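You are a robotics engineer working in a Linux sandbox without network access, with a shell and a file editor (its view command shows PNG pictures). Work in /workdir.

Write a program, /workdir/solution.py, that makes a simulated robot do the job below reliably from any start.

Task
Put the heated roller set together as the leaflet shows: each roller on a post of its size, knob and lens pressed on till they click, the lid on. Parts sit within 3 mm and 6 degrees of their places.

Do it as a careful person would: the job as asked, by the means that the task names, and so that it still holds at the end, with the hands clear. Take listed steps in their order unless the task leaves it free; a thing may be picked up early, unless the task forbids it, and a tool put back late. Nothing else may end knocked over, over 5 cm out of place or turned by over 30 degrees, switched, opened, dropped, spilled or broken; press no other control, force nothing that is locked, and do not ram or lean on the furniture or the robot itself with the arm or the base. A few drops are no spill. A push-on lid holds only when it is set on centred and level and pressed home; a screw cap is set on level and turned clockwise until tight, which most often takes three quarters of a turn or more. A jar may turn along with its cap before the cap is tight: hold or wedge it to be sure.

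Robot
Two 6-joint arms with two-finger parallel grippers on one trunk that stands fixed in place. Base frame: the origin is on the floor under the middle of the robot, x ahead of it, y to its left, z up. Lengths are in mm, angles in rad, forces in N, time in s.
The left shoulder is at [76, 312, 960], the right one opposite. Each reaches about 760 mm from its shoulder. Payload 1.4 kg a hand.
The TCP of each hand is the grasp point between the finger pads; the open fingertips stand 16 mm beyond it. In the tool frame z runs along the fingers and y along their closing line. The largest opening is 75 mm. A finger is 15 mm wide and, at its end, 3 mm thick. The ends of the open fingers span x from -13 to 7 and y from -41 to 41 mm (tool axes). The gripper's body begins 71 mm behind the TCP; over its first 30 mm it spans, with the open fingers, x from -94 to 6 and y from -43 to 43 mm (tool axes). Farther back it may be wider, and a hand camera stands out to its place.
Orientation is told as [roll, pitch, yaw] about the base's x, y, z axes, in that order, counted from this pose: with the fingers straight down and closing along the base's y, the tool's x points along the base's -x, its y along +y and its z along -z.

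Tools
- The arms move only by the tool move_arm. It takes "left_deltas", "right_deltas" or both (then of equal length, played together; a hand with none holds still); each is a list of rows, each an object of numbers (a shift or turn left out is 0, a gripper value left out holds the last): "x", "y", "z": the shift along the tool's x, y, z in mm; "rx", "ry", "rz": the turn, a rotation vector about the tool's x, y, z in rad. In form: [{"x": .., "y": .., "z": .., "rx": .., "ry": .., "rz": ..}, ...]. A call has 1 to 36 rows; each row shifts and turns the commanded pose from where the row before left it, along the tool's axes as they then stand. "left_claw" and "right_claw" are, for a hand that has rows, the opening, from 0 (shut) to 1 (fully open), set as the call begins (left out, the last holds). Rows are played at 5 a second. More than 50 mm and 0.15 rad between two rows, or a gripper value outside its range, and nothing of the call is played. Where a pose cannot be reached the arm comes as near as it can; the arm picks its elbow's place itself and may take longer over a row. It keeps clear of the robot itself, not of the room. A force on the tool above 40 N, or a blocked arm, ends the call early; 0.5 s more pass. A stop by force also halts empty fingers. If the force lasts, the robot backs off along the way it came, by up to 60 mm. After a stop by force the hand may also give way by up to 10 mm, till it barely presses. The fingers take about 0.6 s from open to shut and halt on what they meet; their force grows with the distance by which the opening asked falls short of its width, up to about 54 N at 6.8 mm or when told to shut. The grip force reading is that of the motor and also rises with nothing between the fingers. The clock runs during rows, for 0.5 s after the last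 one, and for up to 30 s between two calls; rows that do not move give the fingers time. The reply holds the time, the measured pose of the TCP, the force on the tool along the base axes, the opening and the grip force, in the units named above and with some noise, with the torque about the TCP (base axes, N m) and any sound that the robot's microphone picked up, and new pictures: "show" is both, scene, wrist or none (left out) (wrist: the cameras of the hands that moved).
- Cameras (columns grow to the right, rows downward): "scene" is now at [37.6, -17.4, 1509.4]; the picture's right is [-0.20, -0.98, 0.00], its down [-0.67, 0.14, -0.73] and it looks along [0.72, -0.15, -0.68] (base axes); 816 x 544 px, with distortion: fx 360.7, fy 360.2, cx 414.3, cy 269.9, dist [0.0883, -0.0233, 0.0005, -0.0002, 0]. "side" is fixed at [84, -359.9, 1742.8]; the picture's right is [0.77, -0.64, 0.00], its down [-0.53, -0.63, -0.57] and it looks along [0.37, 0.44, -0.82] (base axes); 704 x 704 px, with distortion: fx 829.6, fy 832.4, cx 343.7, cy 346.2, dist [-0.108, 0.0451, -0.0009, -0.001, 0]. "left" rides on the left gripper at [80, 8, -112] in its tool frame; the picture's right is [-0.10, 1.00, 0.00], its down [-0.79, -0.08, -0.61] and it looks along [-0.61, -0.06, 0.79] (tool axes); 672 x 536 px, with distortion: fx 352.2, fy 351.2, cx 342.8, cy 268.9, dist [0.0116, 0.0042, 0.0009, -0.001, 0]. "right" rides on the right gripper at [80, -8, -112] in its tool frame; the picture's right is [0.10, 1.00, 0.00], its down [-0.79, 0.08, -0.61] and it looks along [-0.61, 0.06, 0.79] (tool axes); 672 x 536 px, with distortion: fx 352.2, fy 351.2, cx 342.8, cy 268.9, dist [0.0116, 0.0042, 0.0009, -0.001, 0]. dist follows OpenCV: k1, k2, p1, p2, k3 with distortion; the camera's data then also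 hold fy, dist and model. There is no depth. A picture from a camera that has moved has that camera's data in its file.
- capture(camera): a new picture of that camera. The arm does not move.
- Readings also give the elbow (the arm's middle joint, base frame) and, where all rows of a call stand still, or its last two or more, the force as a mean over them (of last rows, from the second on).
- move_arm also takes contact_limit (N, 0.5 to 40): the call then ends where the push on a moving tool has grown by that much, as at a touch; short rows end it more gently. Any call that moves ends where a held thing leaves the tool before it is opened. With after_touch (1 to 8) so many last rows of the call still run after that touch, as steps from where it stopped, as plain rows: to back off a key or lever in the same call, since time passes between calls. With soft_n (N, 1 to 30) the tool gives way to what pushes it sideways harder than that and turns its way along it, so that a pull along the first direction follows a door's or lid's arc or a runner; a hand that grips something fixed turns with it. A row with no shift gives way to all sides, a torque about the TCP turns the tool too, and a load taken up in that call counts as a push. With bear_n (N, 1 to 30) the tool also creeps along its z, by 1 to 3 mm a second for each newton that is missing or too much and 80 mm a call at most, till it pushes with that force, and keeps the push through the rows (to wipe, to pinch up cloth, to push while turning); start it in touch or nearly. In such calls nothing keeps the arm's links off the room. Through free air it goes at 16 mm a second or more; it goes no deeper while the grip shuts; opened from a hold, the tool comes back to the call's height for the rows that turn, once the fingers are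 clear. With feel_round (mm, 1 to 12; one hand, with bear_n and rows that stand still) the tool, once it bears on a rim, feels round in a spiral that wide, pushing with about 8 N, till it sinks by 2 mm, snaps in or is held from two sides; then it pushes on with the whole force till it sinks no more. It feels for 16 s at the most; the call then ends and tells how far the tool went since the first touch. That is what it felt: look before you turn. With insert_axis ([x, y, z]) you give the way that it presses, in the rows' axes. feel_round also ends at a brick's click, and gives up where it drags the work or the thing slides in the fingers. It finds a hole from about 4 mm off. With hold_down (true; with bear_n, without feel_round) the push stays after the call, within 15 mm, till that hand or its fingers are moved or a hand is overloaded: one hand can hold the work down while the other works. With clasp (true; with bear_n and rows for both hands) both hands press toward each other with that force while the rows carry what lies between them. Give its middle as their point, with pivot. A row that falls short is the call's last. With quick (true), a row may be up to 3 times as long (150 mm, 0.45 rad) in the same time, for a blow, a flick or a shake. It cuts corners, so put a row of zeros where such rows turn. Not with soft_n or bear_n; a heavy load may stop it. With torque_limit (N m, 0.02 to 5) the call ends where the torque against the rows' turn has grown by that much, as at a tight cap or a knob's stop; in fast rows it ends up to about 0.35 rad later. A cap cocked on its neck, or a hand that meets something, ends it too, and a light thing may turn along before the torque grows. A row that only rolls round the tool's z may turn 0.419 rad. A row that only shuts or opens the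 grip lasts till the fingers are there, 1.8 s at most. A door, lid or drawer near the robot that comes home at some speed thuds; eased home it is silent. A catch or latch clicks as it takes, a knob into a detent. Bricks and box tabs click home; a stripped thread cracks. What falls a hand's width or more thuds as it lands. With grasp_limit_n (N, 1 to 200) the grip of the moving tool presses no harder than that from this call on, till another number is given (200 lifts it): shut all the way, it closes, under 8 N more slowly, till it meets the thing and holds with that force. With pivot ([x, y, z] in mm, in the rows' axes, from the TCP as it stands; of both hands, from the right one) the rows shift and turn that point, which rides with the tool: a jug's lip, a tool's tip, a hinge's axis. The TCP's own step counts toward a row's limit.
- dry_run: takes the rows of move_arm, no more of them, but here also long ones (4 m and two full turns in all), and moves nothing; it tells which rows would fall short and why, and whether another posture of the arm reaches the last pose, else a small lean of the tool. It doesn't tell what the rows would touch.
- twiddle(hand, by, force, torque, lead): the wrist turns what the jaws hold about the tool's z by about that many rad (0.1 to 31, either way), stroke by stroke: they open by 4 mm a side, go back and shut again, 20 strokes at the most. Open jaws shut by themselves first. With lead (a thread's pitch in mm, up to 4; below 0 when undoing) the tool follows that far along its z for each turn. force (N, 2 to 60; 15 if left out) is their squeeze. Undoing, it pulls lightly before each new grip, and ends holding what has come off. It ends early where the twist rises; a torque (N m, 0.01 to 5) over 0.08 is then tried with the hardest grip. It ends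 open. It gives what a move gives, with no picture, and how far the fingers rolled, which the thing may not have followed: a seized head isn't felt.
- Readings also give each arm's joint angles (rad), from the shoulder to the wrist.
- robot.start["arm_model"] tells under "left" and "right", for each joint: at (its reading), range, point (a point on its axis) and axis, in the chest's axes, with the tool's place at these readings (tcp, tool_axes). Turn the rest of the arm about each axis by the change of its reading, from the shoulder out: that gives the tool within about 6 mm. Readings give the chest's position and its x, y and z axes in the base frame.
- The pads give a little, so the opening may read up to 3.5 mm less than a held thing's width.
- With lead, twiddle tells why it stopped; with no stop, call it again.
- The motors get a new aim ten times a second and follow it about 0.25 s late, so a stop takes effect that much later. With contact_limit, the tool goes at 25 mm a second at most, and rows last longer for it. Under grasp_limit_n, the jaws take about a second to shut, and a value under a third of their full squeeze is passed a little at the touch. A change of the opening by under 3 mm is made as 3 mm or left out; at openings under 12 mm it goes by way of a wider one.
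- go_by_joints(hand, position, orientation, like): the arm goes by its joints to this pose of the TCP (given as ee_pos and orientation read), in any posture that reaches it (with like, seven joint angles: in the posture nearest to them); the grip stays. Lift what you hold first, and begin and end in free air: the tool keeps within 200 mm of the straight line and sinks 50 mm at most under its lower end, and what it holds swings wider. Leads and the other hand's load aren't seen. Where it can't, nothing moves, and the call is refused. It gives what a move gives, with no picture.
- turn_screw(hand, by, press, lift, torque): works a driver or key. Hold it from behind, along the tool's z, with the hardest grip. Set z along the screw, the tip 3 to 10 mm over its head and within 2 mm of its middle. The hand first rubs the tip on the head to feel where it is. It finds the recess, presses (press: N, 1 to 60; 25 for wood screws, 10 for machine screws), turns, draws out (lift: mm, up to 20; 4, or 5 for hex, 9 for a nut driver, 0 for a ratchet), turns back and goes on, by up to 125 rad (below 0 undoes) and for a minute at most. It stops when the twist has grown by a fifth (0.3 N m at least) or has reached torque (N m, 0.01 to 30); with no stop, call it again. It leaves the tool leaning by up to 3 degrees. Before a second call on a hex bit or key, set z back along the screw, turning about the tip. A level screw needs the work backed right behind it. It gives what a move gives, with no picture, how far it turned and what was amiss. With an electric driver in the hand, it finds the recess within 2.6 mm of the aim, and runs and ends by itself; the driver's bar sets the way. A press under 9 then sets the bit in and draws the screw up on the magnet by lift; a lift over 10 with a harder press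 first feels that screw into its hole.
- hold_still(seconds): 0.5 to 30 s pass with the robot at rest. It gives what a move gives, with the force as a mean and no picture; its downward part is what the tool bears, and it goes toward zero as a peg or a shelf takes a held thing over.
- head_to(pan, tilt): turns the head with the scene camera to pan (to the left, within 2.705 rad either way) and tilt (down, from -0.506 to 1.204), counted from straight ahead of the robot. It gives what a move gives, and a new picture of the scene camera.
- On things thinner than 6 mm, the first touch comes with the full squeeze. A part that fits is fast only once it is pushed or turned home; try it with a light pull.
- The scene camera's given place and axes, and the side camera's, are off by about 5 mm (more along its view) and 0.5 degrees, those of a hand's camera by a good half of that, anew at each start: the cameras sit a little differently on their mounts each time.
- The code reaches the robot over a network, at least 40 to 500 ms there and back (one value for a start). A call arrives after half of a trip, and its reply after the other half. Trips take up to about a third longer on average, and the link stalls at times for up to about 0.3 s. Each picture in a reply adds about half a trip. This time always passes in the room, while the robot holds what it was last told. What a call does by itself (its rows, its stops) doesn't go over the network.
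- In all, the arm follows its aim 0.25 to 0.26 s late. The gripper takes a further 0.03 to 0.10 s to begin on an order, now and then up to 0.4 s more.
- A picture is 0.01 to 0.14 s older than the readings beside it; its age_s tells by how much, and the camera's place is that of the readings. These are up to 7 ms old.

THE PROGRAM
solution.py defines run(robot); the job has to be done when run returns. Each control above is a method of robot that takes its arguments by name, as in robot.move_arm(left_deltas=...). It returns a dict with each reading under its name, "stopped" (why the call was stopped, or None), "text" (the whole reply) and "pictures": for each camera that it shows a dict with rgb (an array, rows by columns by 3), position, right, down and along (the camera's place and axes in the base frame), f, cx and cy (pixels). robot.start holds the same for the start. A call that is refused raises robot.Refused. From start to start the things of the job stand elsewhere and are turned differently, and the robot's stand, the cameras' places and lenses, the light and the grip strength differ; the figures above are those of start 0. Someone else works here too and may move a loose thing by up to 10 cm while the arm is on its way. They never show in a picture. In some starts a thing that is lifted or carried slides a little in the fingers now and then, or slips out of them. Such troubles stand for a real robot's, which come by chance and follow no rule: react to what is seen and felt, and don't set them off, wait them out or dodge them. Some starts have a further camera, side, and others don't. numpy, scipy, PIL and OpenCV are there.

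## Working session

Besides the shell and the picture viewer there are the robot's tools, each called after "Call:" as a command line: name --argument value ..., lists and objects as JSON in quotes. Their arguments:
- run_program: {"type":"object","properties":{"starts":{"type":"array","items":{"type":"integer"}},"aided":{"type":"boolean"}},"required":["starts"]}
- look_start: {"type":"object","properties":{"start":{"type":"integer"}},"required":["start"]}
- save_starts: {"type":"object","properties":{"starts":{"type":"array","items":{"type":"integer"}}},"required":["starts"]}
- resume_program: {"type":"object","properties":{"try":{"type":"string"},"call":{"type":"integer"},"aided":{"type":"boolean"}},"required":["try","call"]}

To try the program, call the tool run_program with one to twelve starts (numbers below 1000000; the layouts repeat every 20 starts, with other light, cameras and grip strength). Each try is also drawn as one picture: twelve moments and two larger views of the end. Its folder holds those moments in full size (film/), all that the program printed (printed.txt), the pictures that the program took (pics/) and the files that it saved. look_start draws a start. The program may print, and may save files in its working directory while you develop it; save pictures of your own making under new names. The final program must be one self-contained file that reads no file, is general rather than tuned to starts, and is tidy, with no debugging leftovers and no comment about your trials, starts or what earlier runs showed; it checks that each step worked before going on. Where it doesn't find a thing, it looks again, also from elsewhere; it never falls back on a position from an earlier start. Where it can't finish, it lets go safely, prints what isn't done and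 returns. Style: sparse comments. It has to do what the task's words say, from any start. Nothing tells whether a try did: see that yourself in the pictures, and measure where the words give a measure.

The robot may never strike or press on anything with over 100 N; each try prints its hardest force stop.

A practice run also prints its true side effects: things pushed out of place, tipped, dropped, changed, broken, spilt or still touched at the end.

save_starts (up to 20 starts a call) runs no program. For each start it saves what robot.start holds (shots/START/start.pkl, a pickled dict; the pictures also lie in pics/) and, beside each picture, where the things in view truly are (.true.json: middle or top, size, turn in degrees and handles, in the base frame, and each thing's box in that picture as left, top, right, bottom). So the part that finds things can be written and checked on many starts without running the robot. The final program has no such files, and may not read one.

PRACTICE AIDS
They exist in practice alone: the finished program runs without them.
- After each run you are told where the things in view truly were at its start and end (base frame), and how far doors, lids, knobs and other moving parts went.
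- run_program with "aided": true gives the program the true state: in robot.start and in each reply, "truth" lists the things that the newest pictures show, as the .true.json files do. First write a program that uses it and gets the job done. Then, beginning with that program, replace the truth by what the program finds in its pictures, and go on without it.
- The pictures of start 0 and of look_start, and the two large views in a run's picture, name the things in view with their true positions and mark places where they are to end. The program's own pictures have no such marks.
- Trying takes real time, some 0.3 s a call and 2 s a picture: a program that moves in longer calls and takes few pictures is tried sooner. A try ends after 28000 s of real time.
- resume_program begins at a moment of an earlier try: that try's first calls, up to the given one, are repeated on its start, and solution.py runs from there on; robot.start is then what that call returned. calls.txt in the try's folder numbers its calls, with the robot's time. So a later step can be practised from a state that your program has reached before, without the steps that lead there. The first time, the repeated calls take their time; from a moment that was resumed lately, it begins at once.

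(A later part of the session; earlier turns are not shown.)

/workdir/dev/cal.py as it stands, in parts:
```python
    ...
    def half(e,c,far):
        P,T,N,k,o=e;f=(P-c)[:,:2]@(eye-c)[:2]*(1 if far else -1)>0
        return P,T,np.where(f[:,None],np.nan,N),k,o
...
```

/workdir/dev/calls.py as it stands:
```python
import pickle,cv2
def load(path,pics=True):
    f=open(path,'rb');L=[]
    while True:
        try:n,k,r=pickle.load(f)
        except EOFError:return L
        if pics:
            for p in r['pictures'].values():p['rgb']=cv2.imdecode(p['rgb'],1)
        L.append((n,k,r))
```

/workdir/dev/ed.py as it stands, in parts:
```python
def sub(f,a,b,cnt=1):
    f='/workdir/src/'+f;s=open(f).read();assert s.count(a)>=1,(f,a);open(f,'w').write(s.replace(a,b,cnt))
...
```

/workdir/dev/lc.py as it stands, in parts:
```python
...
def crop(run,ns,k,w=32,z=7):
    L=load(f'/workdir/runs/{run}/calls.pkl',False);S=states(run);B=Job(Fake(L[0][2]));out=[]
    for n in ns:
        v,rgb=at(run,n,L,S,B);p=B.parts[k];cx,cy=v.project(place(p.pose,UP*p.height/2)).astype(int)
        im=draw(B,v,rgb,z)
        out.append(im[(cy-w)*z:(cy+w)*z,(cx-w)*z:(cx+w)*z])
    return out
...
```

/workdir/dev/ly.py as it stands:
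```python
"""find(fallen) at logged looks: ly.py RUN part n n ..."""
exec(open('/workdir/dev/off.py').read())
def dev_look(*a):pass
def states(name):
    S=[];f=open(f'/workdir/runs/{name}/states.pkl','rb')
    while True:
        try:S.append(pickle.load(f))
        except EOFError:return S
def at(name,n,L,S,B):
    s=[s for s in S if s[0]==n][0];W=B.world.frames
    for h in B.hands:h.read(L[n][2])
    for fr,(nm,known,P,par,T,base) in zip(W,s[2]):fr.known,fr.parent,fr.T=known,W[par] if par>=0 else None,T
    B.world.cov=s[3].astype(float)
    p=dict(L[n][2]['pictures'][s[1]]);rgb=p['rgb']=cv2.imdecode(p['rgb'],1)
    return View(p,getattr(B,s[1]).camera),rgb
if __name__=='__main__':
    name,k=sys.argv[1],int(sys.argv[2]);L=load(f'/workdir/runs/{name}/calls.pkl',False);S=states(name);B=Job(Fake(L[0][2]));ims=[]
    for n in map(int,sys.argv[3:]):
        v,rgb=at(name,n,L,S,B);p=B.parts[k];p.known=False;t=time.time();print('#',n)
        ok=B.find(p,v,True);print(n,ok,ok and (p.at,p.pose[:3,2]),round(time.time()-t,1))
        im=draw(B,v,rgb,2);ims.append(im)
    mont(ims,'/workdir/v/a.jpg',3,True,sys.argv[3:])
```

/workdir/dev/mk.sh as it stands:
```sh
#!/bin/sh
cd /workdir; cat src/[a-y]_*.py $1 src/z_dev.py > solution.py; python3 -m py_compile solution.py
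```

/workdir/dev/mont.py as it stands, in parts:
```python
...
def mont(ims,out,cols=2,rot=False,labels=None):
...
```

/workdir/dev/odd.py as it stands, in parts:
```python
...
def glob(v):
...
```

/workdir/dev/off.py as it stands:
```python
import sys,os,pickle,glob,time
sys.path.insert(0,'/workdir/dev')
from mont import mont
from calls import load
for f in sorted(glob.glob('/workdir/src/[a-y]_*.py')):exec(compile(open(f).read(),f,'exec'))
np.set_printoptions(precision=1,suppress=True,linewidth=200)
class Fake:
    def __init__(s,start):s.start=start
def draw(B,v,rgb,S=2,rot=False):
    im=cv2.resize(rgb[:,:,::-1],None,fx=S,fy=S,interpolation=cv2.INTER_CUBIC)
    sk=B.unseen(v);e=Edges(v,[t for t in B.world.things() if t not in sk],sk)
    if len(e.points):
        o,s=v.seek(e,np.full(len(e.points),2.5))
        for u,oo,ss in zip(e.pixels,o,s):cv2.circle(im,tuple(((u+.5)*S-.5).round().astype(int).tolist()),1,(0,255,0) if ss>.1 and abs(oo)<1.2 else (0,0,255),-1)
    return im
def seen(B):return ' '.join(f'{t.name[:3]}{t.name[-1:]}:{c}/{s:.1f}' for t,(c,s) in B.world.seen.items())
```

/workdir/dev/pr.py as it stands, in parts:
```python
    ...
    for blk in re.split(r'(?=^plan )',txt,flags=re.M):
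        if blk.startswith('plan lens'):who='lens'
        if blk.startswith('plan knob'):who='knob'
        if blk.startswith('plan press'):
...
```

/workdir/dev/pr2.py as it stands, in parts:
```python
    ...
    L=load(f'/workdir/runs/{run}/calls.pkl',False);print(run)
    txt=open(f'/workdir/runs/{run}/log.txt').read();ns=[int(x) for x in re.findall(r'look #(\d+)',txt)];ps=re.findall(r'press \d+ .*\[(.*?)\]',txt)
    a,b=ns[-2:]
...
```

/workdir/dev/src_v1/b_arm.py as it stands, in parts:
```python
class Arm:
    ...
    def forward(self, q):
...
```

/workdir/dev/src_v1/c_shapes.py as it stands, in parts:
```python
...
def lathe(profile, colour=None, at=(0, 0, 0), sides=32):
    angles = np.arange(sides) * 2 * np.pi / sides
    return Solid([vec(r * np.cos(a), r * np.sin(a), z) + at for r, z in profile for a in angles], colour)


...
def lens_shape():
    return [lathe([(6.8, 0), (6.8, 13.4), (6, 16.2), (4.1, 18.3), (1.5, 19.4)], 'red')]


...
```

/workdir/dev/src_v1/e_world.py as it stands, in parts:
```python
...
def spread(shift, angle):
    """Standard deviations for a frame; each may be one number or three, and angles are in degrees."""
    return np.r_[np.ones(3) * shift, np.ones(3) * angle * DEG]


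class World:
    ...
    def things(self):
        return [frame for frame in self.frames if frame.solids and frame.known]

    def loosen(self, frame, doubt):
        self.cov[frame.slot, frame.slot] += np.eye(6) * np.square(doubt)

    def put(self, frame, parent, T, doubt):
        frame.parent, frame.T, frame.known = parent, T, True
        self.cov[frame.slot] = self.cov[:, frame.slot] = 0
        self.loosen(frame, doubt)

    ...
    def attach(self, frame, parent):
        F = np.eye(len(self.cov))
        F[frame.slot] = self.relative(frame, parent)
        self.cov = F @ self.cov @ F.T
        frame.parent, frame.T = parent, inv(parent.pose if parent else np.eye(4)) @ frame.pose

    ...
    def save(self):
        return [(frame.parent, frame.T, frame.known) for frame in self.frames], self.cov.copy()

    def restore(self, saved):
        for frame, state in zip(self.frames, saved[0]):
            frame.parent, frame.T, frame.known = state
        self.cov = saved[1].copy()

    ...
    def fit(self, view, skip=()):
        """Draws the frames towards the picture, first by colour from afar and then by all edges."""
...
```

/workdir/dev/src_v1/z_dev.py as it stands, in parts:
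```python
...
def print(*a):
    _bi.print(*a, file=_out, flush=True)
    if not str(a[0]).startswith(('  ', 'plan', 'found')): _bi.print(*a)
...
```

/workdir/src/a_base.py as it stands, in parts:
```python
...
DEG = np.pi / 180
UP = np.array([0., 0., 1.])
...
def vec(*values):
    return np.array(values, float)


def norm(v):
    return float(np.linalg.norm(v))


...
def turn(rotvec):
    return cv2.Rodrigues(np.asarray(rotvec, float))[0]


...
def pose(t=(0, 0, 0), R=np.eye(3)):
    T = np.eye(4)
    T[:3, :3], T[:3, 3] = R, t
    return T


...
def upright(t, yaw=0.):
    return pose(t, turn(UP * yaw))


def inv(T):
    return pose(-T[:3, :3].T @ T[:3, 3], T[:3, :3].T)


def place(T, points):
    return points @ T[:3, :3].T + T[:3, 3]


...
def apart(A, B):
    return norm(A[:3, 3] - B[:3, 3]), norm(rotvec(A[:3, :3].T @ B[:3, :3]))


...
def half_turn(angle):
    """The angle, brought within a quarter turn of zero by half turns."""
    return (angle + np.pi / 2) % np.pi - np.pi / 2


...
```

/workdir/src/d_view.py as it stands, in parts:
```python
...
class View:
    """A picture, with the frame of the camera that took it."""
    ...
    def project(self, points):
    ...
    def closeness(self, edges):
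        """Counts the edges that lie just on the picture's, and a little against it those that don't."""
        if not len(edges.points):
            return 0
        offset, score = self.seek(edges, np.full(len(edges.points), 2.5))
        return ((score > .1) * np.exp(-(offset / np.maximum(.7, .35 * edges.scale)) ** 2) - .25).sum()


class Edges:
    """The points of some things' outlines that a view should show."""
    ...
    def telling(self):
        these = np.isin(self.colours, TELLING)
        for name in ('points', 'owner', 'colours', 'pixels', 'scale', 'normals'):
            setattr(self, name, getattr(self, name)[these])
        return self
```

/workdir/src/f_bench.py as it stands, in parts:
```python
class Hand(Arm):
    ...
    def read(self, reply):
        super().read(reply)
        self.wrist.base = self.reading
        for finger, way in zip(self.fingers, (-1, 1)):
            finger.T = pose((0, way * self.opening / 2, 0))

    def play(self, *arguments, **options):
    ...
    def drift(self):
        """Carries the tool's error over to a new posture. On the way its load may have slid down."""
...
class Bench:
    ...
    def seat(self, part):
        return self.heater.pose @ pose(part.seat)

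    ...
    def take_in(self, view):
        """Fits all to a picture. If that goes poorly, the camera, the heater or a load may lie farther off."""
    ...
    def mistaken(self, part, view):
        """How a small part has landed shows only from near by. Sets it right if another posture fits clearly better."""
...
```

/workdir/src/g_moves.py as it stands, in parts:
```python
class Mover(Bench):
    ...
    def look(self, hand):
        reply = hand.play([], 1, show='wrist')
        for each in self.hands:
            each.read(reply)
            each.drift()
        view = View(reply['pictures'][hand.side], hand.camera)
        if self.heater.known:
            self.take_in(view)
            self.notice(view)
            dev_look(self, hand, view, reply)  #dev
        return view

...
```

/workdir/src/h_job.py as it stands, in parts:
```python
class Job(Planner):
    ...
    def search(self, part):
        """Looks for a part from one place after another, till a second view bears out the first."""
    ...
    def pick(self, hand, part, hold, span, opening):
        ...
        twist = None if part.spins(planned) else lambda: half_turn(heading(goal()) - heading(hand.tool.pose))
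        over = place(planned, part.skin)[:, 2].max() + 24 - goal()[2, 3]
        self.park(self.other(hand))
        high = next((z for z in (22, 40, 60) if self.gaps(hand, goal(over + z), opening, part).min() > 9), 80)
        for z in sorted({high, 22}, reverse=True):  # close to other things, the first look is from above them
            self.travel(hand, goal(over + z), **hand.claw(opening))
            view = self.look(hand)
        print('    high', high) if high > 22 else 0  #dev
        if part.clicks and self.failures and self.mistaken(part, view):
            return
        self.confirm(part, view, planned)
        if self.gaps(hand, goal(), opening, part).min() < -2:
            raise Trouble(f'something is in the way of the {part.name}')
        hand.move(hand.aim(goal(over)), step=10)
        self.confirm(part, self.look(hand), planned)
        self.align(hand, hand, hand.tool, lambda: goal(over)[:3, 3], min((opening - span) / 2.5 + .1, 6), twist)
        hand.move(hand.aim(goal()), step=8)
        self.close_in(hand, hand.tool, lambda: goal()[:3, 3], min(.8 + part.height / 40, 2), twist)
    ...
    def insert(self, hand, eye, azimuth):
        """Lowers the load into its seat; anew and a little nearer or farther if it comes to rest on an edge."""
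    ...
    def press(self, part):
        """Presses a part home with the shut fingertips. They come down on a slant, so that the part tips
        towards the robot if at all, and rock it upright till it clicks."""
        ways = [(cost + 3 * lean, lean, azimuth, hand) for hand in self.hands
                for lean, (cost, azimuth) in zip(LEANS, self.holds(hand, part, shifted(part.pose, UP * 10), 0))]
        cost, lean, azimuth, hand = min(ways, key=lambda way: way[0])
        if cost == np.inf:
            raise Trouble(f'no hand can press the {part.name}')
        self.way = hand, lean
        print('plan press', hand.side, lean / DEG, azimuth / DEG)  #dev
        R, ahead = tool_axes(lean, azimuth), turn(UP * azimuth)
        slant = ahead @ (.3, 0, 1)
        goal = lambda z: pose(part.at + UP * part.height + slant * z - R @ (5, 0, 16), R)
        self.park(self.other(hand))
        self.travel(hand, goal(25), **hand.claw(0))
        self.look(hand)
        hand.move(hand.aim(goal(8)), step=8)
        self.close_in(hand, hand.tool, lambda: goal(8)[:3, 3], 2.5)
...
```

View /workdir/v/a.jpg

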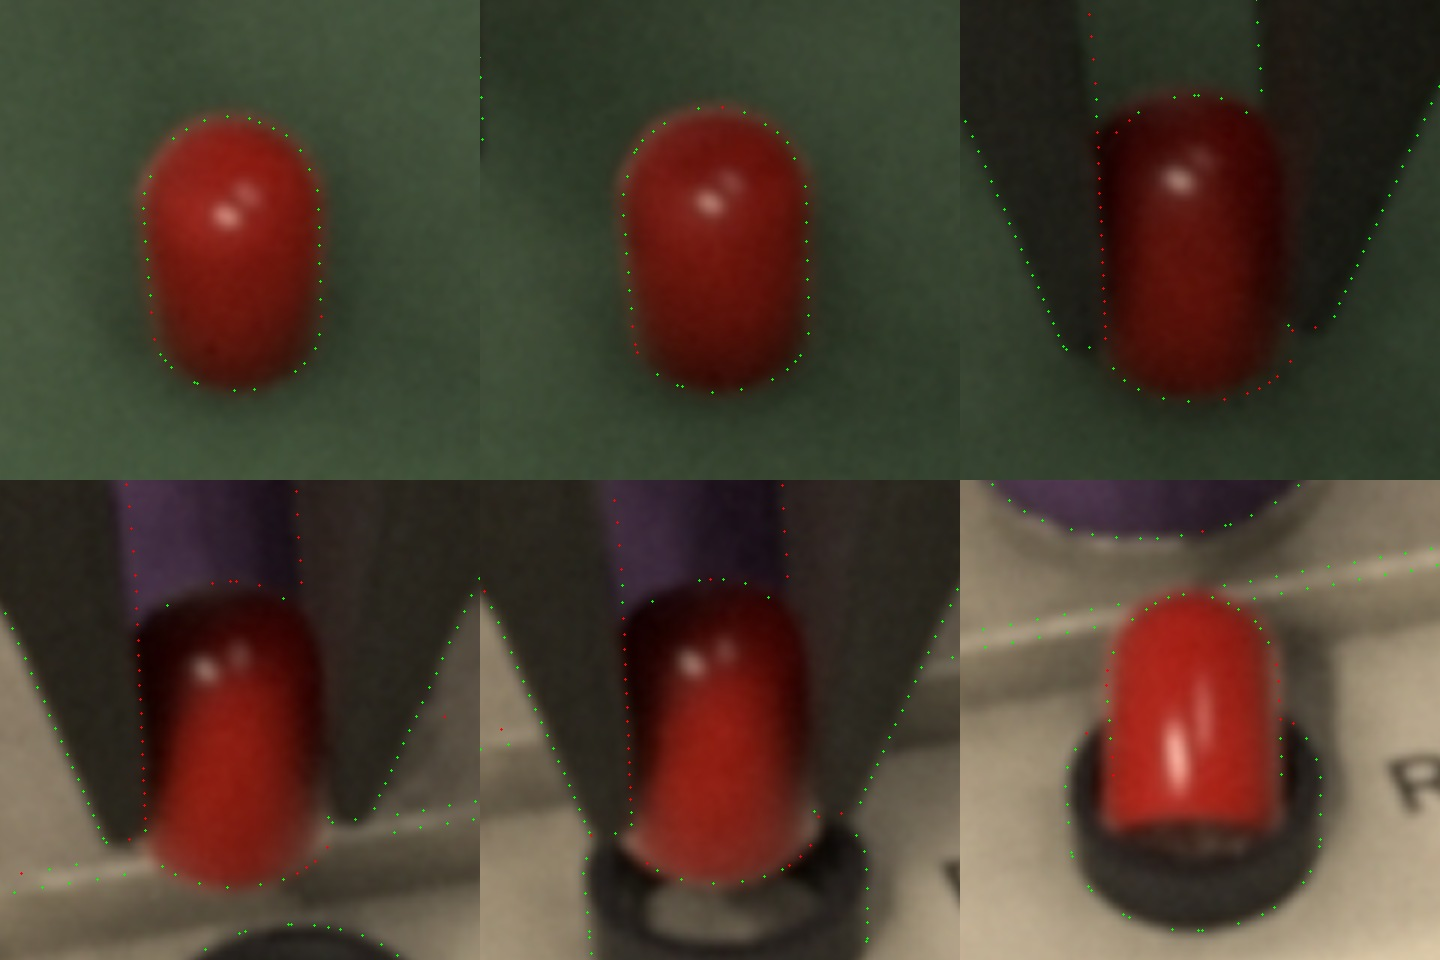

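```bash
cd /workdir && cat > dev/le.py <<'E'
import glob,re,sys,numpy as np,collections
np.set_printoptions(precision=1,suppress=True,linewidth=200)
E=collections.defaultdict(list)
for f in sorted(glob.glob('runs/0[1-9]*_start*/log.txt')):
    if not int(sys.argv[1])<=int(f[5:8])<=int(sys.argv[2]):continue
    cur=None;errs=[];done=set()
    for l in open(f):
        if l.startswith('plan'):cur=l;errs=[]
        if not cur:continue
        m=re.search(r'err \[(.*?)\]',l)
        if m:errs.append(np.array(m[1].split(),float))
        if l.strip().startswith('dipped') and 'False' in cur and errs:
            w=cur.split();side=[x for x in w if x in('left','right')][0]
            a=np.array(re.search(r'\[(.*?)\]',cur)[1].split(),float);az=np.radians(a[2])
            if w[1] in done and w[1] in('lens','knob','lid','pin'):continue
            done.add(w[1]);R=np.array([[np.cos(az),np.sin(az),0],[-np.sin(az),np.cos(az),0],[0,0,1]])
            E[w[1],side].append(np.r_[R@errs[0],R@errs[-1]]);errs=[]
for k in sorted(E):print(k,len(E[k]),'mean',np.median(E[k],0),'sd',np.std(E[k],0))
E
python3 dev/le.py 14 99
```

```text
('knob', 'left') 22 mean [-0.2  0.3 -0.5 -0.   0.3 -0.5] sd [0.9 0.6 0.4 1.  0.5 0.5]
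('knob', 'right') 15 mean [ 1.9  0.4 -1.1  1.4  0.2 -1.4] sd [1.1 0.6 0.6 1.5 0.6 0.7]
('large', 'left') 92 mean [-1.   0.3  0.  -0.9  0.2  0. ] sd [1.  1.  1.2 1.  0.7 0.9]
('lens', 'left') 35 mean [ 0.8 -0.3 -1.   1.1 -0.2 -1.1] sd [0.8 0.4 0.5 0.8 0.3 0.6]
('lid', 'left') 35 mean [ 0.9  0.8 -0.6  0.8  0.4 -0.3] sd [0.7 0.5 0.8 0.6 0.6 0.8]
('medium', 'left') 93 mean [-0.8  0.5 -0.3 -0.9  0.3 -0.2] sd [1.1 0.5 2.3 0.9 0.4 2.3]
('pin', 'left') 34 mean [ 0.2  0.7 -0.1  0.   0.8 -0.1] sd [0.5 0.4 0.3 0.6 0.4 0.4]
('pin', 'right') 4 mean [ 0.2  0.8  0.1 -0.   0.8 -0.2] sd [1.  0.2 0.3 0.4 0.3 0.4]
('small', 'left') 84 mean [-1.1  0.3 -0.4 -1.1  0.4 -0.3] sd [0.7 0.3 1.2 0.7 0.4 1.2]
```

```bash
cd /workdir && cat > dev/lr.py <<'E'
"""partial replay of a pick: lr.py lens|knob variant..."""
exec(open('/workdir/dev/ly.py').read().split("if __name__")[0])
import re
name=sys.argv[1];K={'lens':7,'knob':8}[name]
jobs=[]
for f in sorted(glob.glob('/workdir/runs/0[23]*_start*/log.txt')):
    run_=f.split('/')[-2]
    if int(run_[:3])<22:continue
    L=open(f).read().split('\n');last=None
    for i,l in enumerate(L):
        m=re.search(r'look #(\d+)',l)
        if m:last=int(m[1])
        if l.startswith('plan '+name) and l.endswith('False'):
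            seq=[];ok=False
            for l2 in L[i+1:]:
                m=re.search(r'look #(\d+)',l2)
                if m:seq.append(int(m[1]))
                if 'opening' in l2:seq.append('g')
                if 'DROP' in l2 or 'Trying' in l2 or l2.startswith('plan') or 'notice' in l2:break
                if 'dipped' in l2:ok=True;break
            if ok and any('err' in x for x in L[i:i+12]):jobs.append((run_,last,seq,float(re.search(r'\[(.*?)\]',l)[1].split()[2]),l.split()[2]));break
jobs=jobs[-int(sys.argv[2]):]
def one(job,shape):
    run_,last,seq,az,side=job
    L=load(f'/workdir/runs/{run_}/calls.pkl',False);S=states(run_);B=Job(Fake(L[0][2]));p=B.parts[K];out=[]
    he=[t for c in L for t in c[2].get('truth',[]) if 'heater' in t['name']]
    for sh in shape:
        at(run_,last,L,S,B);H=getattr(B,side)
        for h in B.hands:
            h.load=None;h.looked=h.reading;h.effect=np.kron(np.eye(2),h.reading[:3,:3].T)@h.forward(h.q)[1]
        sh(B,p);grip=False
        for n in seq:
            if n=='g':B.world.loosen(p,spread((1.2,1.2,.3),1));grip=True;continue
            r=L[n][2]
            for h in B.hands:h.read(r);h.drift()
            pic=dict(r['pictures'][side]);pic['rgb']=cv2.imdecode(pic['rgb'],1);v=View(pic,H.camera);B.take_in(v)
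            if grip:B.world.attach(p,H.tool);B.world.loosen(p,spread(.3,.5));H.load=p;grip=False
        t=[t for t in r['truth'] if name in t['name']][0];h=([t for t in r['truth'] if 'heater' in t['name']] or he)[-1]
        q=place(inv(B.heater.pose)@p.pose,UP*p.height/2);q=place(upright(vec(*h['centre'][:2],748),half_turn((h['yaw']+90)*DEG)),q)
        out.append(turn(-UP*az*DEG)@(q-t['centre']))
    return np.concatenate(out)
def lens(r,prof=None):
    def f(B,p):p.solids=[lathe([(a*r/6.8,b*(prof or 19.4)/19.4) for a,b in [(6.8,0),(6.8,13.4),(6,16.2),(4.1,18.3),(1.5,19.4)]],'red')]
    return f
V=eval(sys.argv[3])
E=[]
for j in jobs:
    E.append(one(j,V));print(j[0],j[4],E[-1],flush=True)
print('median',np.median(E,0));print('sd',np.std(E,0))
E
time python3 dev/lr.py lens 14 "[lens(6.8),lens(6.7),lens(6.7,19.1),lens(6.8,19.1)]"
```

```text
026_start6 left [ 1.8 -0.7 -0.3  1.6 -0.8 -0.2  1.2 -0.8  0.3  1.7 -0.7 -0.1]
029_start36 left [ 1.  -0.4 -1.3  0.6 -0.5 -0.9  0.3 -0.4 -0.6  0.7 -0.5 -1. ]
029_start38 left [ 1.1 -0.7 -1.3  0.6 -0.7 -0.8  0.2 -0.8 -0.3  0.7 -0.7 -0.7]
029_start39 left [ 1.3 -0.2 -1.4  0.7 -0.1 -1.   0.5 -0.3 -0.9  0.6 -0.2 -0.9]
029_start41 left [-0.3 -0.1 -0.1 -0.4  0.1 -0.  -0.5  0.1  0.1 -0.2  0.2 -0.2]
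029_start42 left [ 1.8 -0.  -1.9  1.5 -0.2 -1.6  1.1 -0.1 -1.   1.5 -0.2 -1.5]
029_start43 left [ 1.5 -0.2 -1.1  1.2 -0.4 -0.7  0.6 -0.4 -0.2  1.3 -0.2 -0.8]
030_start0 left [ 1.  -0.2 -0.9  0.2  0.1 -0.1  0.   0.3  0.1  1.1 -0.  -0.9]
030_start1 left [ 0.5  0.  -0.7  0.3 -0.  -0.6  0.2 -0.  -0.3  0.3  0.1 -0.3]
030_start3 left [ 0.9 -0.3 -1.7  0.4 -0.3 -1.4 -0.3 -0.3 -0.6  0.4 -0.4 -1.2]
030_start6 left [ 1.  -0.2 -0.1  0.7 -0.1  0.1  0.4 -0.2  0.4  0.4 -0.2  0.5]
031_start14 left [ 0.7 -0.3 -1.1  0.4 -0.1 -1.1 -0.2 -0.3 -0.4  0.5 -0.2 -1. ]
031_start6 left [ 1.7  0.1 -0.9  1.5 -0.  -0.7  1.  -0.1 -0.2  1.2  0.1 -0.2]
031_start9 left [ 2.7  0.3 -2.   2.1  0.3 -1.6  1.8  0.3 -1.2  2.1  0.5 -1.5]
median [ 1.1 -0.2 -1.1  0.6 -0.1 -0.8  0.3 -0.2 -0.3  0.7 -0.2 -0.8]
sd [0.7 0.3 0.6 0.6 0.3 0.5 0.6 0.3 0.5 0.6 0.3 0.5]
real	3m3.480s
user	4m53.844s
sys	0m21.966s
```

```bash
cd /workdir && cat > dev/st.py <<'E'
import sys,glob,numpy as np
sys.path.insert(0,'/workdir/dev')
from calls import load
D=[]
for f in sorted(glob.glob('runs/0[23]*_start*/calls.pkl')):
    if int(f[5:8])<29:continue
    L=load(f,False)
    for n in range(1,len(L)):
        a,k,r=L[n]
        if 'show' in k:
            s='left' if 'left_deltas' in k else 'right'
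            d=np.linalg.norm(np.array(r[s+'_ee_pos'])-L[n-1][2][s+'_ee_pos']);o=np.linalg.norm(np.array(r[s+'_orientation'])-L[n-1][2][s+'_orientation'])
            D.append(d)
            if d>1 or o>.006:print(f[5:-10],n,s,round(d,1),round(o,3),len(L[n-1][1].get(s+'_deltas',[])),L[n-1][2]['stopped'],round(r['clock']-L[n-1][2]['clock'],1),np.round(r[s+'_joint angles'],1))
print(len(D),np.percentile(D,[50,90,99]))
E
python3 dev/st.py | tail -30
```

```text
030_start0 31 left 1.4 0.0 7 None 1.0 [0.1 0.8 0.  0.9 1.2 1.6 0. ]
030_start0 288 left 1.1 0.001 29 None 1.0 [ 0.8  1.1  0.   0.9  0.4  1.6 -0. ]
030_start1 177 right 4.4 0.01 7 None 0.8 [ 0.2  0.7  0.   1.3  1.   1.6 -0. ]
030_start3 180 right 6.2 0.015 25 None 0.8 [ 0.8  1.3  0.   0.7  0.4  1.4 -0.2]
030_start6 131 left 1.1 0.003 7 None 1.0 [0.3 0.9 0.  1.  0.6 1.7 0.2]
030_start6 170 right 3.2 0.018 8 None 1.0 [ 0.4  0.8  0.   1.7 -0.2  1.9  0.4]
030_start6 188 right 1.8 0.011 17 None 1.0 [ 0.7  0.8  0.   1.8 -0.3  1.5 -0.1]
030_start6 320 right 1.3 0.006 9 None 1.0 [0.6 0.6 0.  1.6 0.2 2.3 0.6]
030_start6 331 left 1.6 0.003 5 None 1.0 [0.7 0.9 0.  1.2 0.3 1.9 0.4]
031_start1 142 left 1.2 0.001 20 None 0.8 [0.7 0.8 0.  1.1 1.  1.5 0. ]
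031_start1 279 right 20.6 0.084 23 None 0.7 [0.4 1.2 0.  0.6 1.2 2.  1.5]
031_start1 281 right 11.1 0.041 11 None 0.8 [0.3 1.5 0.  0.3 1.5 2.1 1.5]
031_start1 313 left 1.5 0.007 3 None 0.8 [ 0.4  0.7  0.   1.8 -0.3  1.6  0. ]
031_start1 339 right 1.0 0.004 20 None 0.7 [0.3 0.9 0.  0.9 1.  1.6 0. ]
031_start1 359 right 1.8 0.003 20 None 0.7 [0.3 0.9 0.  0.8 1.  1.5 0. ]
031_start14 138 left 0.1 0.007 5 None 0.9 [ 0.6  0.7  0.   1.8 -0.5  1.5 -0.1]
031_start14 176 left 1.6 0.004 5 None 0.9 [ 0.7  1.   0.   1.1  0.4  1.6 -0.1]
031_start14 414 right 1.8 0.007 22 None 0.9 [0.5 0.9 0.  1.  0.6 2.1 0.6]
031_start6 17 left 0.1 0.006 17 None 1.0 [0.1 0.9 0.  0.9 0.5 1.6 0.1]
031_start6 129 left 0.3 0.006 20 None 1.1 [0.3 1.  0.  0.9 0.4 1.7 0.2]
031_start6 372 left 1.8 0.003 5 None 1.1 [0.4 1.  0.  1.  0.7 1.6 0.1]
031_start9 31 left 1.4 0.002 5 None 0.9 [ 0.2  0.5  0.   1.8  0.2  1.5 -0. ]
031_start9 107 left 0.4 0.006 8 None 0.9 [0.2 0.8 0.  0.9 1.1 1.7 0.5]
031_start9 138 left 3.4 0.007 9 None 0.9 [ 0.5  0.4  0.   1.7  0.7  1.5 -0. ]
031_start9 167 left 1.6 0.004 16 None 0.9 [ 0.2  0.6  0.   1.7 -0.2  1.8  0.1]
031_start9 191 right 1.0 0.004 18 None 0.9 [ 0.6  0.5  0.   1.6  0.8  1.6 -0. ]
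031_start9 196 left 0.4 0.006 13 None 0.9 [ 0.7  0.6  0.   1.9 -0.4  1.5 -0. ]
031_start9 385 left 1.4 0.005 9 None 0.9 [0.1 0.5 0.  1.4 0.9 1.5 0. ]
031_start9 440 left 1.9 0.006 5 None 1.0 [ 0.7  1.2  0.   1.   0.2  1.5 -0. ]
1620 [0.14142136 0.31622777 1.4319402 ]
```

```bash
cd /workdir && cat > /tmp/e.py <<'E'
exec(open('dev/ed.py').read())
sub('src/c_shapes.py',"[(6.8, 0), (6.8, 13.4), (6, 16.2), (4.1, 18.3), (1.5, 19.4)]","[(6.7, 0), (6.7, 13.2), (5.9, 15.9), (4, 18), (1.5, 19.1)]")
E
python3 /tmp/e.py; cat dev/ed.py; cat > dev/lt.py <<'E'
exec(open('/workdir/dev/ly.py').read().split("if __name__")[0])
def test(run,ns,k=7):
    L=load(f'/workdir/runs/{run}/calls.pkl',False);S=states(run);B=Job(Fake(L[0][2]));out=[];W=B.world
    for n in ns:
        v,rgb=at(run,n,L,S,B);p=B.parts[k];saved=W.save();others=[t for t in W.things() if t is not p];res=[]
        for a in (0,-30,-15,15,30,40):
            T=pose(p.seat+UP*(p.half[0]*abs(np.sin(a*DEG))+.5),turn((0,a*DEG,0)))
            W.put(p,B.heater,T,spread(1,(1,5,0)));W.fit(v,others)
            res.append((v.closeness(Edges(v,[p],others,2).telling()),a,p.T[:3,3]-p.seat,np.degrees(np.arcsin(p.T[:2,2])),W.save()));W.restore(saved)
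        print(run,n,[(round(r[0]),round(r[3][0])) for r in res]);b=max(res,key=lambda r:r[0]);print('   ',b[1:4])
        W.restore(b[4]);cx,cy=v.project(place(p.pose,UP*p.height/2)).astype(int);z=6;w=36
        out.append(draw(B,v,rgb,z)[max(cy-w,0)*z:(cy+w)*z,max(cx-w,0)*z:(cx+w)*z])
    return out
ims=test('031_start9',[343,345,356,364])
import re
for run in ('029_start36','029_start38','029_start42','029_start43'):
    L=open(f'/workdir/runs/{run}/log.txt').read().split('\n');ns=[]
    for i,l in enumerate(L):
        if l.startswith('plan lens'):break
    for j in range(i,len(L)):
        if L[j].startswith('plan knob'):break
        if L[j].startswith('plan press'):
            print(L[j-1][:70]);ns+=[int(re.search(r'#(\d+)',[x for x in L[:j] if 'look' in x][-1])[1]),int(re.search(r'#(\d+)',[x for x in L[j:] if 'look' in x][0])[1])]
    ims+=test(run,ns)
mont(ims[:16],'/workdir/v/a.jpg',4,True)
E
python3 dev/lt.py
```

```text
def sub(f,a,b,cnt=1):
    f='/workdir/src/'+f;s=open(f).read();assert s.count(a)>=1,(f,a);open(f,'w').write(s.replace(a,b,cnt))
def cut(f,a,b,new):
    f='/workdir/src/'+f;s=open(f).read();i=s.index(a);j=s.index(b,i) if b else len(s);open(f,'w').write(s[:i]+new+s[j:])
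031_start9 343 [(8, 4), (8, -29), (3, -15), (13, 13), (-2, 29), (-1, 37)]
    (15, array([-0.4, -0.7,  1.9]), array([12.8, -0.3]))
031_start9 345 [(8, 6), (8, -30), (5, -14), (13, 14), (-1, 27), (-8, 38)]
    (15, array([-0.3, -0.6,  2. ]), array([14.1, -0.2]))
031_start9 356 [(8, 4), (8, -28), (7, -14), (11, 13), (2, 30), (0, 38)]
    (15, array([-0.4, -0.4,  1.9]), array([13.2, -0.2]))
031_start9 364 [(10, 6), (4, -28), (5, -14), (9, 14), (1, 26), (-3, 37)]
    (0, array([ 1.3, -0.3,  1.7]), array([ 5.8, -0.4]))
    seated? [ 1.7 -0.6 -0.1] [-0.8  0.1] 51.6 (np.int64(22), np.float6
029_start36 195 [(22, 2), (19, -22), (22, -11), (21, 9), (-7, 30), (-9, 40)]
    (0, array([ 0. , -0.3,  0.8]), array([ 1.9, -0.1]))
029_start36 197 [(27, 1), (27, -20), (31, -12), (22, 8), (-6, 29), (-7, 40)]
    (-15, array([0.9, 0. , 3. ]), array([-11.7,  -0.3]))
    seated? [ 1.3 -0.6  0.7] [-0.6  1.5] 46.8 (np.int64(20), np.float6
029_start38 236 [(18, 2), (2, -28), (17, -11), (17, 11), (-6, 30), (-6, 40)]
    (0, array([ 0.2, -0.2,  0.7]), array([2.3, 0.1]))
029_start38 238 [(20, 1), (-3, -30), (22, -11), (17, 9), (-9, 30), (-10, 41)]
    (-15, array([1. , 0.3, 3.2]), array([-10.9,  -0.3]))
    seated? [ 1.  -0.9  1.1] [-1.5  0.9] 46.8 (np.int64(22), np.float6
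029_start42 202 [(19, 1), (3, -27), (22, -12), (17, 9), (-5, 30), (-8, 40)]
    (-15, array([0.7, 0.2, 2.9]), array([-12.2,  -0.2]))
029_start42 204 [(22, 1), (11, -23), (23, -11), (21, 9), (-7, 30), (-7, 40)]
    (-15, array([0.5, 0.2, 3.3]), array([-11. ,  -0.1]))
    seated? [-0.4 -0.   2.4] [-1.6 -0.9] 47.4 (np.int64(23), np.float6
029_start43 200 [(24, 1), (26, -20), (25, -11), (17, 8), (-6, 30), (-6, 40)]
    (-30, array([0.9, 0.1, 5.1]), array([-20.1,   0.2]))
029_start43 202 [(21, 1), (13, -22), (29, -11), (20, 9), (-6, 28), (-10, 40)]
    (-15, array([ 0.8, -0.2,  3.2]), array([-11.3,  -0.3]))Traceback (most recent call last):
  File "/tmp/e.py", line 2, in <module>
    sub('src/c_shapes.py',"[(6.8, 0), (6.8, 13.4), (6, 16.2), (4.1, 18.3), (1.5, 19.4)]","[(6.7, 0), (6.7, 13.2), (5.9, 15.9), (4, 18), (1.5, 19.1)]")
    ~~~^^^^^^^^^^^^^^^^^^^^^^^^^^^^^^^^^^^^^^^^^^^^^^^^^^^^^^^^^^^^^^^^^^^^^^^^^^^^^^^^^^^^^^^^^^^^^^^^^^^^^^^^^^^^^^^^^^^^^^^^^^^^^^^^^^^^^^^^^^^^^^^
  File "<string>", line 2, in sub
FileNotFoundError: [Errno 2] No such file or directory: '/workdir/src/src/c_shapes.py'
```

```bash
cd /workdir && cat > /tmp/e.py <<'E'
exec(open('dev/ed.py').read())
sub('c_shapes.py',"[(6.8, 0), (6.8, 13.4), (6, 16.2), (4.1, 18.3), (1.5, 19.4)]","[(6.7, 0), (6.7, 13.2), (5.9, 15.9), (4, 18), (1.5, 19.1)]")
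sub('h_job.py',"""        if part.clicks and self.failures and self.mistaken(part, view):
""","""        fallen = self.failures and apart(part.pose, self.seat(part))[0] > 14
        if part.clicks and fallen and self.mistaken(part, view):
""")
sub('g_moves.py',"""        reply = hand.play([], 1, show='wrist')
""","""        for _ in range(3):  # a picture is a little older than its readings, so the hand has to be at rest
            before, reply = hand.reading, hand.play([], 1, show='wrist')
            if apart(before, hand.reading)[0] < 4:
                break
""")
E
python3 /tmp/e.py; grep -n -B2 -A45 "look #279" runs/031_start1/log.txt | cut -c1-200 | head -70
```

```text
237-plan rescue right 19.4 [ 577.6 -142.2  767.3    1.4    2.3   -0.4]
238-     took turn_camera 96 386
239:    look #279 r [  4.3  30.5 -31.  -10.3  -0.8   1.3] [ -6.    7.8 -20.4] len:18/0.9 kno:51/1.0 lid:243/1.0
240-    postures 16 4 5 16
241-    look #281 r [  1.6  28.3 -27.1  -9.5  -1.2   1.9] [ -4.8   6.5 -16.3] len:17/0.0 kno:77/0.1 lid:108/0.0
242-Trying again: the lens is not where it was.
243-   #283 STOPPED stopped in row 22 (right hand): the arm was blocked; the commanded pose is now the measured one
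244-Trying again: the right arm was held up.
245-    look #285 r [-13.8  12.5  -5.   -1.1  -6.2  -1.7] [ 6.2  2.6 -6.7] lar:2/0.5 med:10/1.0 sma:20/0.9 pin:1/1.0 kno:38/0.9 lid:206/0.9
246-      try lens [ 576.6 -150.7  751.8] False 26.0 0.85
247-    look #287 r [-24.9   2.5  -5.7   1.9  -7.2  -3.3] [-2.6  1.5 -8.7] len:24/0.7 kno:34/0.9 lid:203/0.9
248-plan lens right 8.8 [48.  77.7 41.7] (array([507.1,  72.6, 751.7]), -4)
249-     notice lens [0. 0. 0.]
250-    look #289 r [-23.7  -7.    1.4   2.7  -3.5  -6.5] [-0.3  4.9 -6.9] lar:6/0.3 lar:16/0.8 med:14/0.9 med:4/0.0 sma:3/0.3 sma:29/0.8 pin:11/0.9 len:40/0.1 kno:39/0.9 lid:230/0.8
251-    postures -4 -3 -3 30
252-GAVE UP no hand can take the lens to its place
253-plan knob left 4.8 [ 52.  -40.2 -19.1] False
254-    look #293 l [-2.1 24.2 -1.9 -2.8 -1.4  0.7] [1.2 2.5 2.1] len:15/0.5 kno:65/0.9 lid:173/0.8
255-    look #295 l [-2.3 24.3 -1.6 -2.7 -1.4  0.8] [1.8 2.7 2.3] len:18/0.7 kno:67/0.7 lid:155/0.8
256-    align [ 6.7 -0.8 11.2] None
257-    look #297 l [-2.1 23.9 -1.8 -2.5 -1.3  0.9] [2.  2.4 2. ] len:16/0.6 kno:66/0.6 lid:135/0.9
258-    align [ 2.9  1.9 -0. ] None
259-   #298 STOPPED stopped in row 4 (left hand): the force on the tool passed its limit at 40 N (the readings are from after the stop); the commanded pose is now the mea
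260-Trying again: the left arm was held up.
261-    look #301 l [-4.3 13.9 -4.  -1.8 -1.7 -0.2] [-0.1 -2.5 -0.3] hea:23/1.0 lar:42/0.8 lar:66/0.8 med:60/0.9 med:8/0.8 sma:26/0.9 pin:28/0.9 len:10/0.9 kno:24/1.0 lid:108/0.9
262-plan knob left 6.0 [ 52.  -40.2 -19. ] False
263-    look #303 l [-2.2 23.4 -2.  -2.8 -1.3  0.6] [1.1 1.7 1.8] len:19/0.7 kno:62/0.9 lid:208/0.9
264-    postures 66 68 46 68
265-    look #305 l [-2.6 22.7 -2.7 -2.5 -1.2  0.9] [1.4 1.1 1.1] len:16/0.6 kno:65/0.7 lid:140/0.8
266-    align [-1.2 -1.8  5.2] None
267-    grasp miss [-0.3 -0.4  0.7]
268-    opening 24.7
269-    look #308 l [-2.  21.6 -2.9 -2.2 -1.   1. ] [ 1.8 -0.1  0.5] len:4/0.0 kno:48/1.0 lid:109/0.9
270-    look #310 l [-3.9 17.4 -4.  -2.4 -1.3  0.6] [-0.3 -1.4 -1.2] lar:35/0.9 lar:37/0.4 med:90/0.8 med:22/1.0 sma:21/1.0 sma:82/0.8 pin:23/0.8 kno:48/1.0 lid:182/0.9 | err [-0.3 -0.1 -0.1] tilt 1/0
271-    look #313 l [-5.  17.4 -4.7 -2.5 -1.5  0.6] [-1.6 -1.4 -1.6] lar:35/0.9 lar:38/0.3 med:81/0.8 sma:25/1.0 sma:68/0.7 pin:25/1.0 kno:48/1.0 lid:196/0.8 | err [ 0.3  0.4 -0.5] tilt 1/0.0
272-    align [ 0.3 -0.6  0.8] None
273-    dipped [ 1.4 -0.  -4.8]
274-    down [ 0.5 -0.5  0.1] [-0.1 -0.1] [-1.3 -0.1  5.9]
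275-    look #321 l [-3.7 17.8 -4.3 -2.5 -1.4  0.6] [-0.3 -1.1 -1.1] lar:32/0.8 lar:35/0.4 med:79/0.8 med:19/1.0 sma:25/0.9 sma:69/0.7 pin:30/0.9 kno:65/0.9 lid:197/0.9
276-    seated? [-0.2  0.2  1.6] [-1.3  0.1] 19.5 (np.int64(65), np.float64(0.8615384615384616))
277-    seated? [-0.2  0.2  1.6] [-1.3  0.1] 19.5 (np.int64(65), np.float64(0.8615384615384616))
278-    seated? [-0.2  0.2  1.6] [-1.3  0.1] 19.5 (np.int64(65), np.float64(0.8615384615384616))
279-plan press left 28.0 -18.987097846989663
280-    look #323 l [-4.1 17.3 -4.6 -2.3 -1.8  0.1] [-0.5 -1.8 -0.8] lar:13/0.9 lar:34/0.4 med:102/0.8 med:27/1.0 sma:8/0.8 sma:93/0.9 pin:20/0.8 len:6/0.8 kno:64/1.0 lid:205/0.9
281-    look #325 l [-2.9 19.1 -3.5 -2.2 -1.6 -0.3] [0.4 0.1 0.2] lar:13/0.9 lar:36/0.4 med:73/0.7 med:22/1.0 sma:20/0.9 sma:70/0.8 pin:16/0.9 len:7/0.9 kno:59/1.0 lid:170/0.9
282-    align [-0.2  0.6 -1.4] None
283-    press 5 [ 0.2 -0.   5.4] False [ 0.6  2.9 -0.5]
284-   #329 heard snap
```

```bash
cd /workdir && dev/mk.sh && grep -c DROP solution.py; cat dev/res.py
```

```text
0


def _resume(robot):
    """Rebuilds the job's state at a logged look, to go on from there."""
    import glob, sys
    sys.path.insert(0, '/workdir/dev')
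    from calls import load
    now = robot.start
    for name, n in RESUME:
        L = load(f'/workdir/runs/{name}/calls.pkl', False)
        if abs(L[n][2]['clock'] - now['clock']) < 1 and norm(vec(*L[n][2]['left_ee_pos']) - now['left_ee_pos']) < 1: break
    else:
        raise SystemExit('no such moment')
    S = []; f = open(f'/workdir/runs/{name}/states.pkl', 'rb')
    while True:
        try: S.append(_pk.load(f))
        except EOFError: break
    robot.start = L[0][2]; B = Job(robot); W = B.world.frames
    for i in range(1, n + 1):
        _, k, r = L[i]
        for h in B.hands:
            for row in k.get(h.side + '_deltas', []):
                h.command = h.command @ pose([row.get(a, 0) for a in 'xyz'], turn([row.get('r' + a, 0) for a in 'xyz']))
            if r['stopped'] and h.side + '_deltas' in k:
                h.read(r); h.command = h.reading
    def put(s):
        for fr, (nm, known, P, par, T, base) in zip(W, s[2]): fr.known, fr.parent, fr.T = known, W[par] if par >= 0 else None, T
    put([s for s in S if all(x[1] for x in s[2])][0])
    B.footprints = np.vstack([place(t.pose, t.solids[0].corners) for t in B.obstacles()])[:, :2]
    s = [s for s in S if s[0] <= n][-1]; put(s); B.world.cov = s[3].astype(float)
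    for h, l in zip(B.hands, s[4]):
        h.read(L[s[0]][2]); h.looked = h.reading; h.load = W[l] if l else None
        h.effect = np.kron(np.eye(2), h.reading[:3, :3].T) @ h.forward(h.q)[1]; h.read(now)
    for p in B.parts: p.offered = p.parent is B.heater; p.done = p.offered and not p.clicks
    print('resumed', name, n)
    return B


def run(robot):
    job = _resume(robot)
    try: TEST(job)
    except Trouble as t: print('Stopped', t)
```

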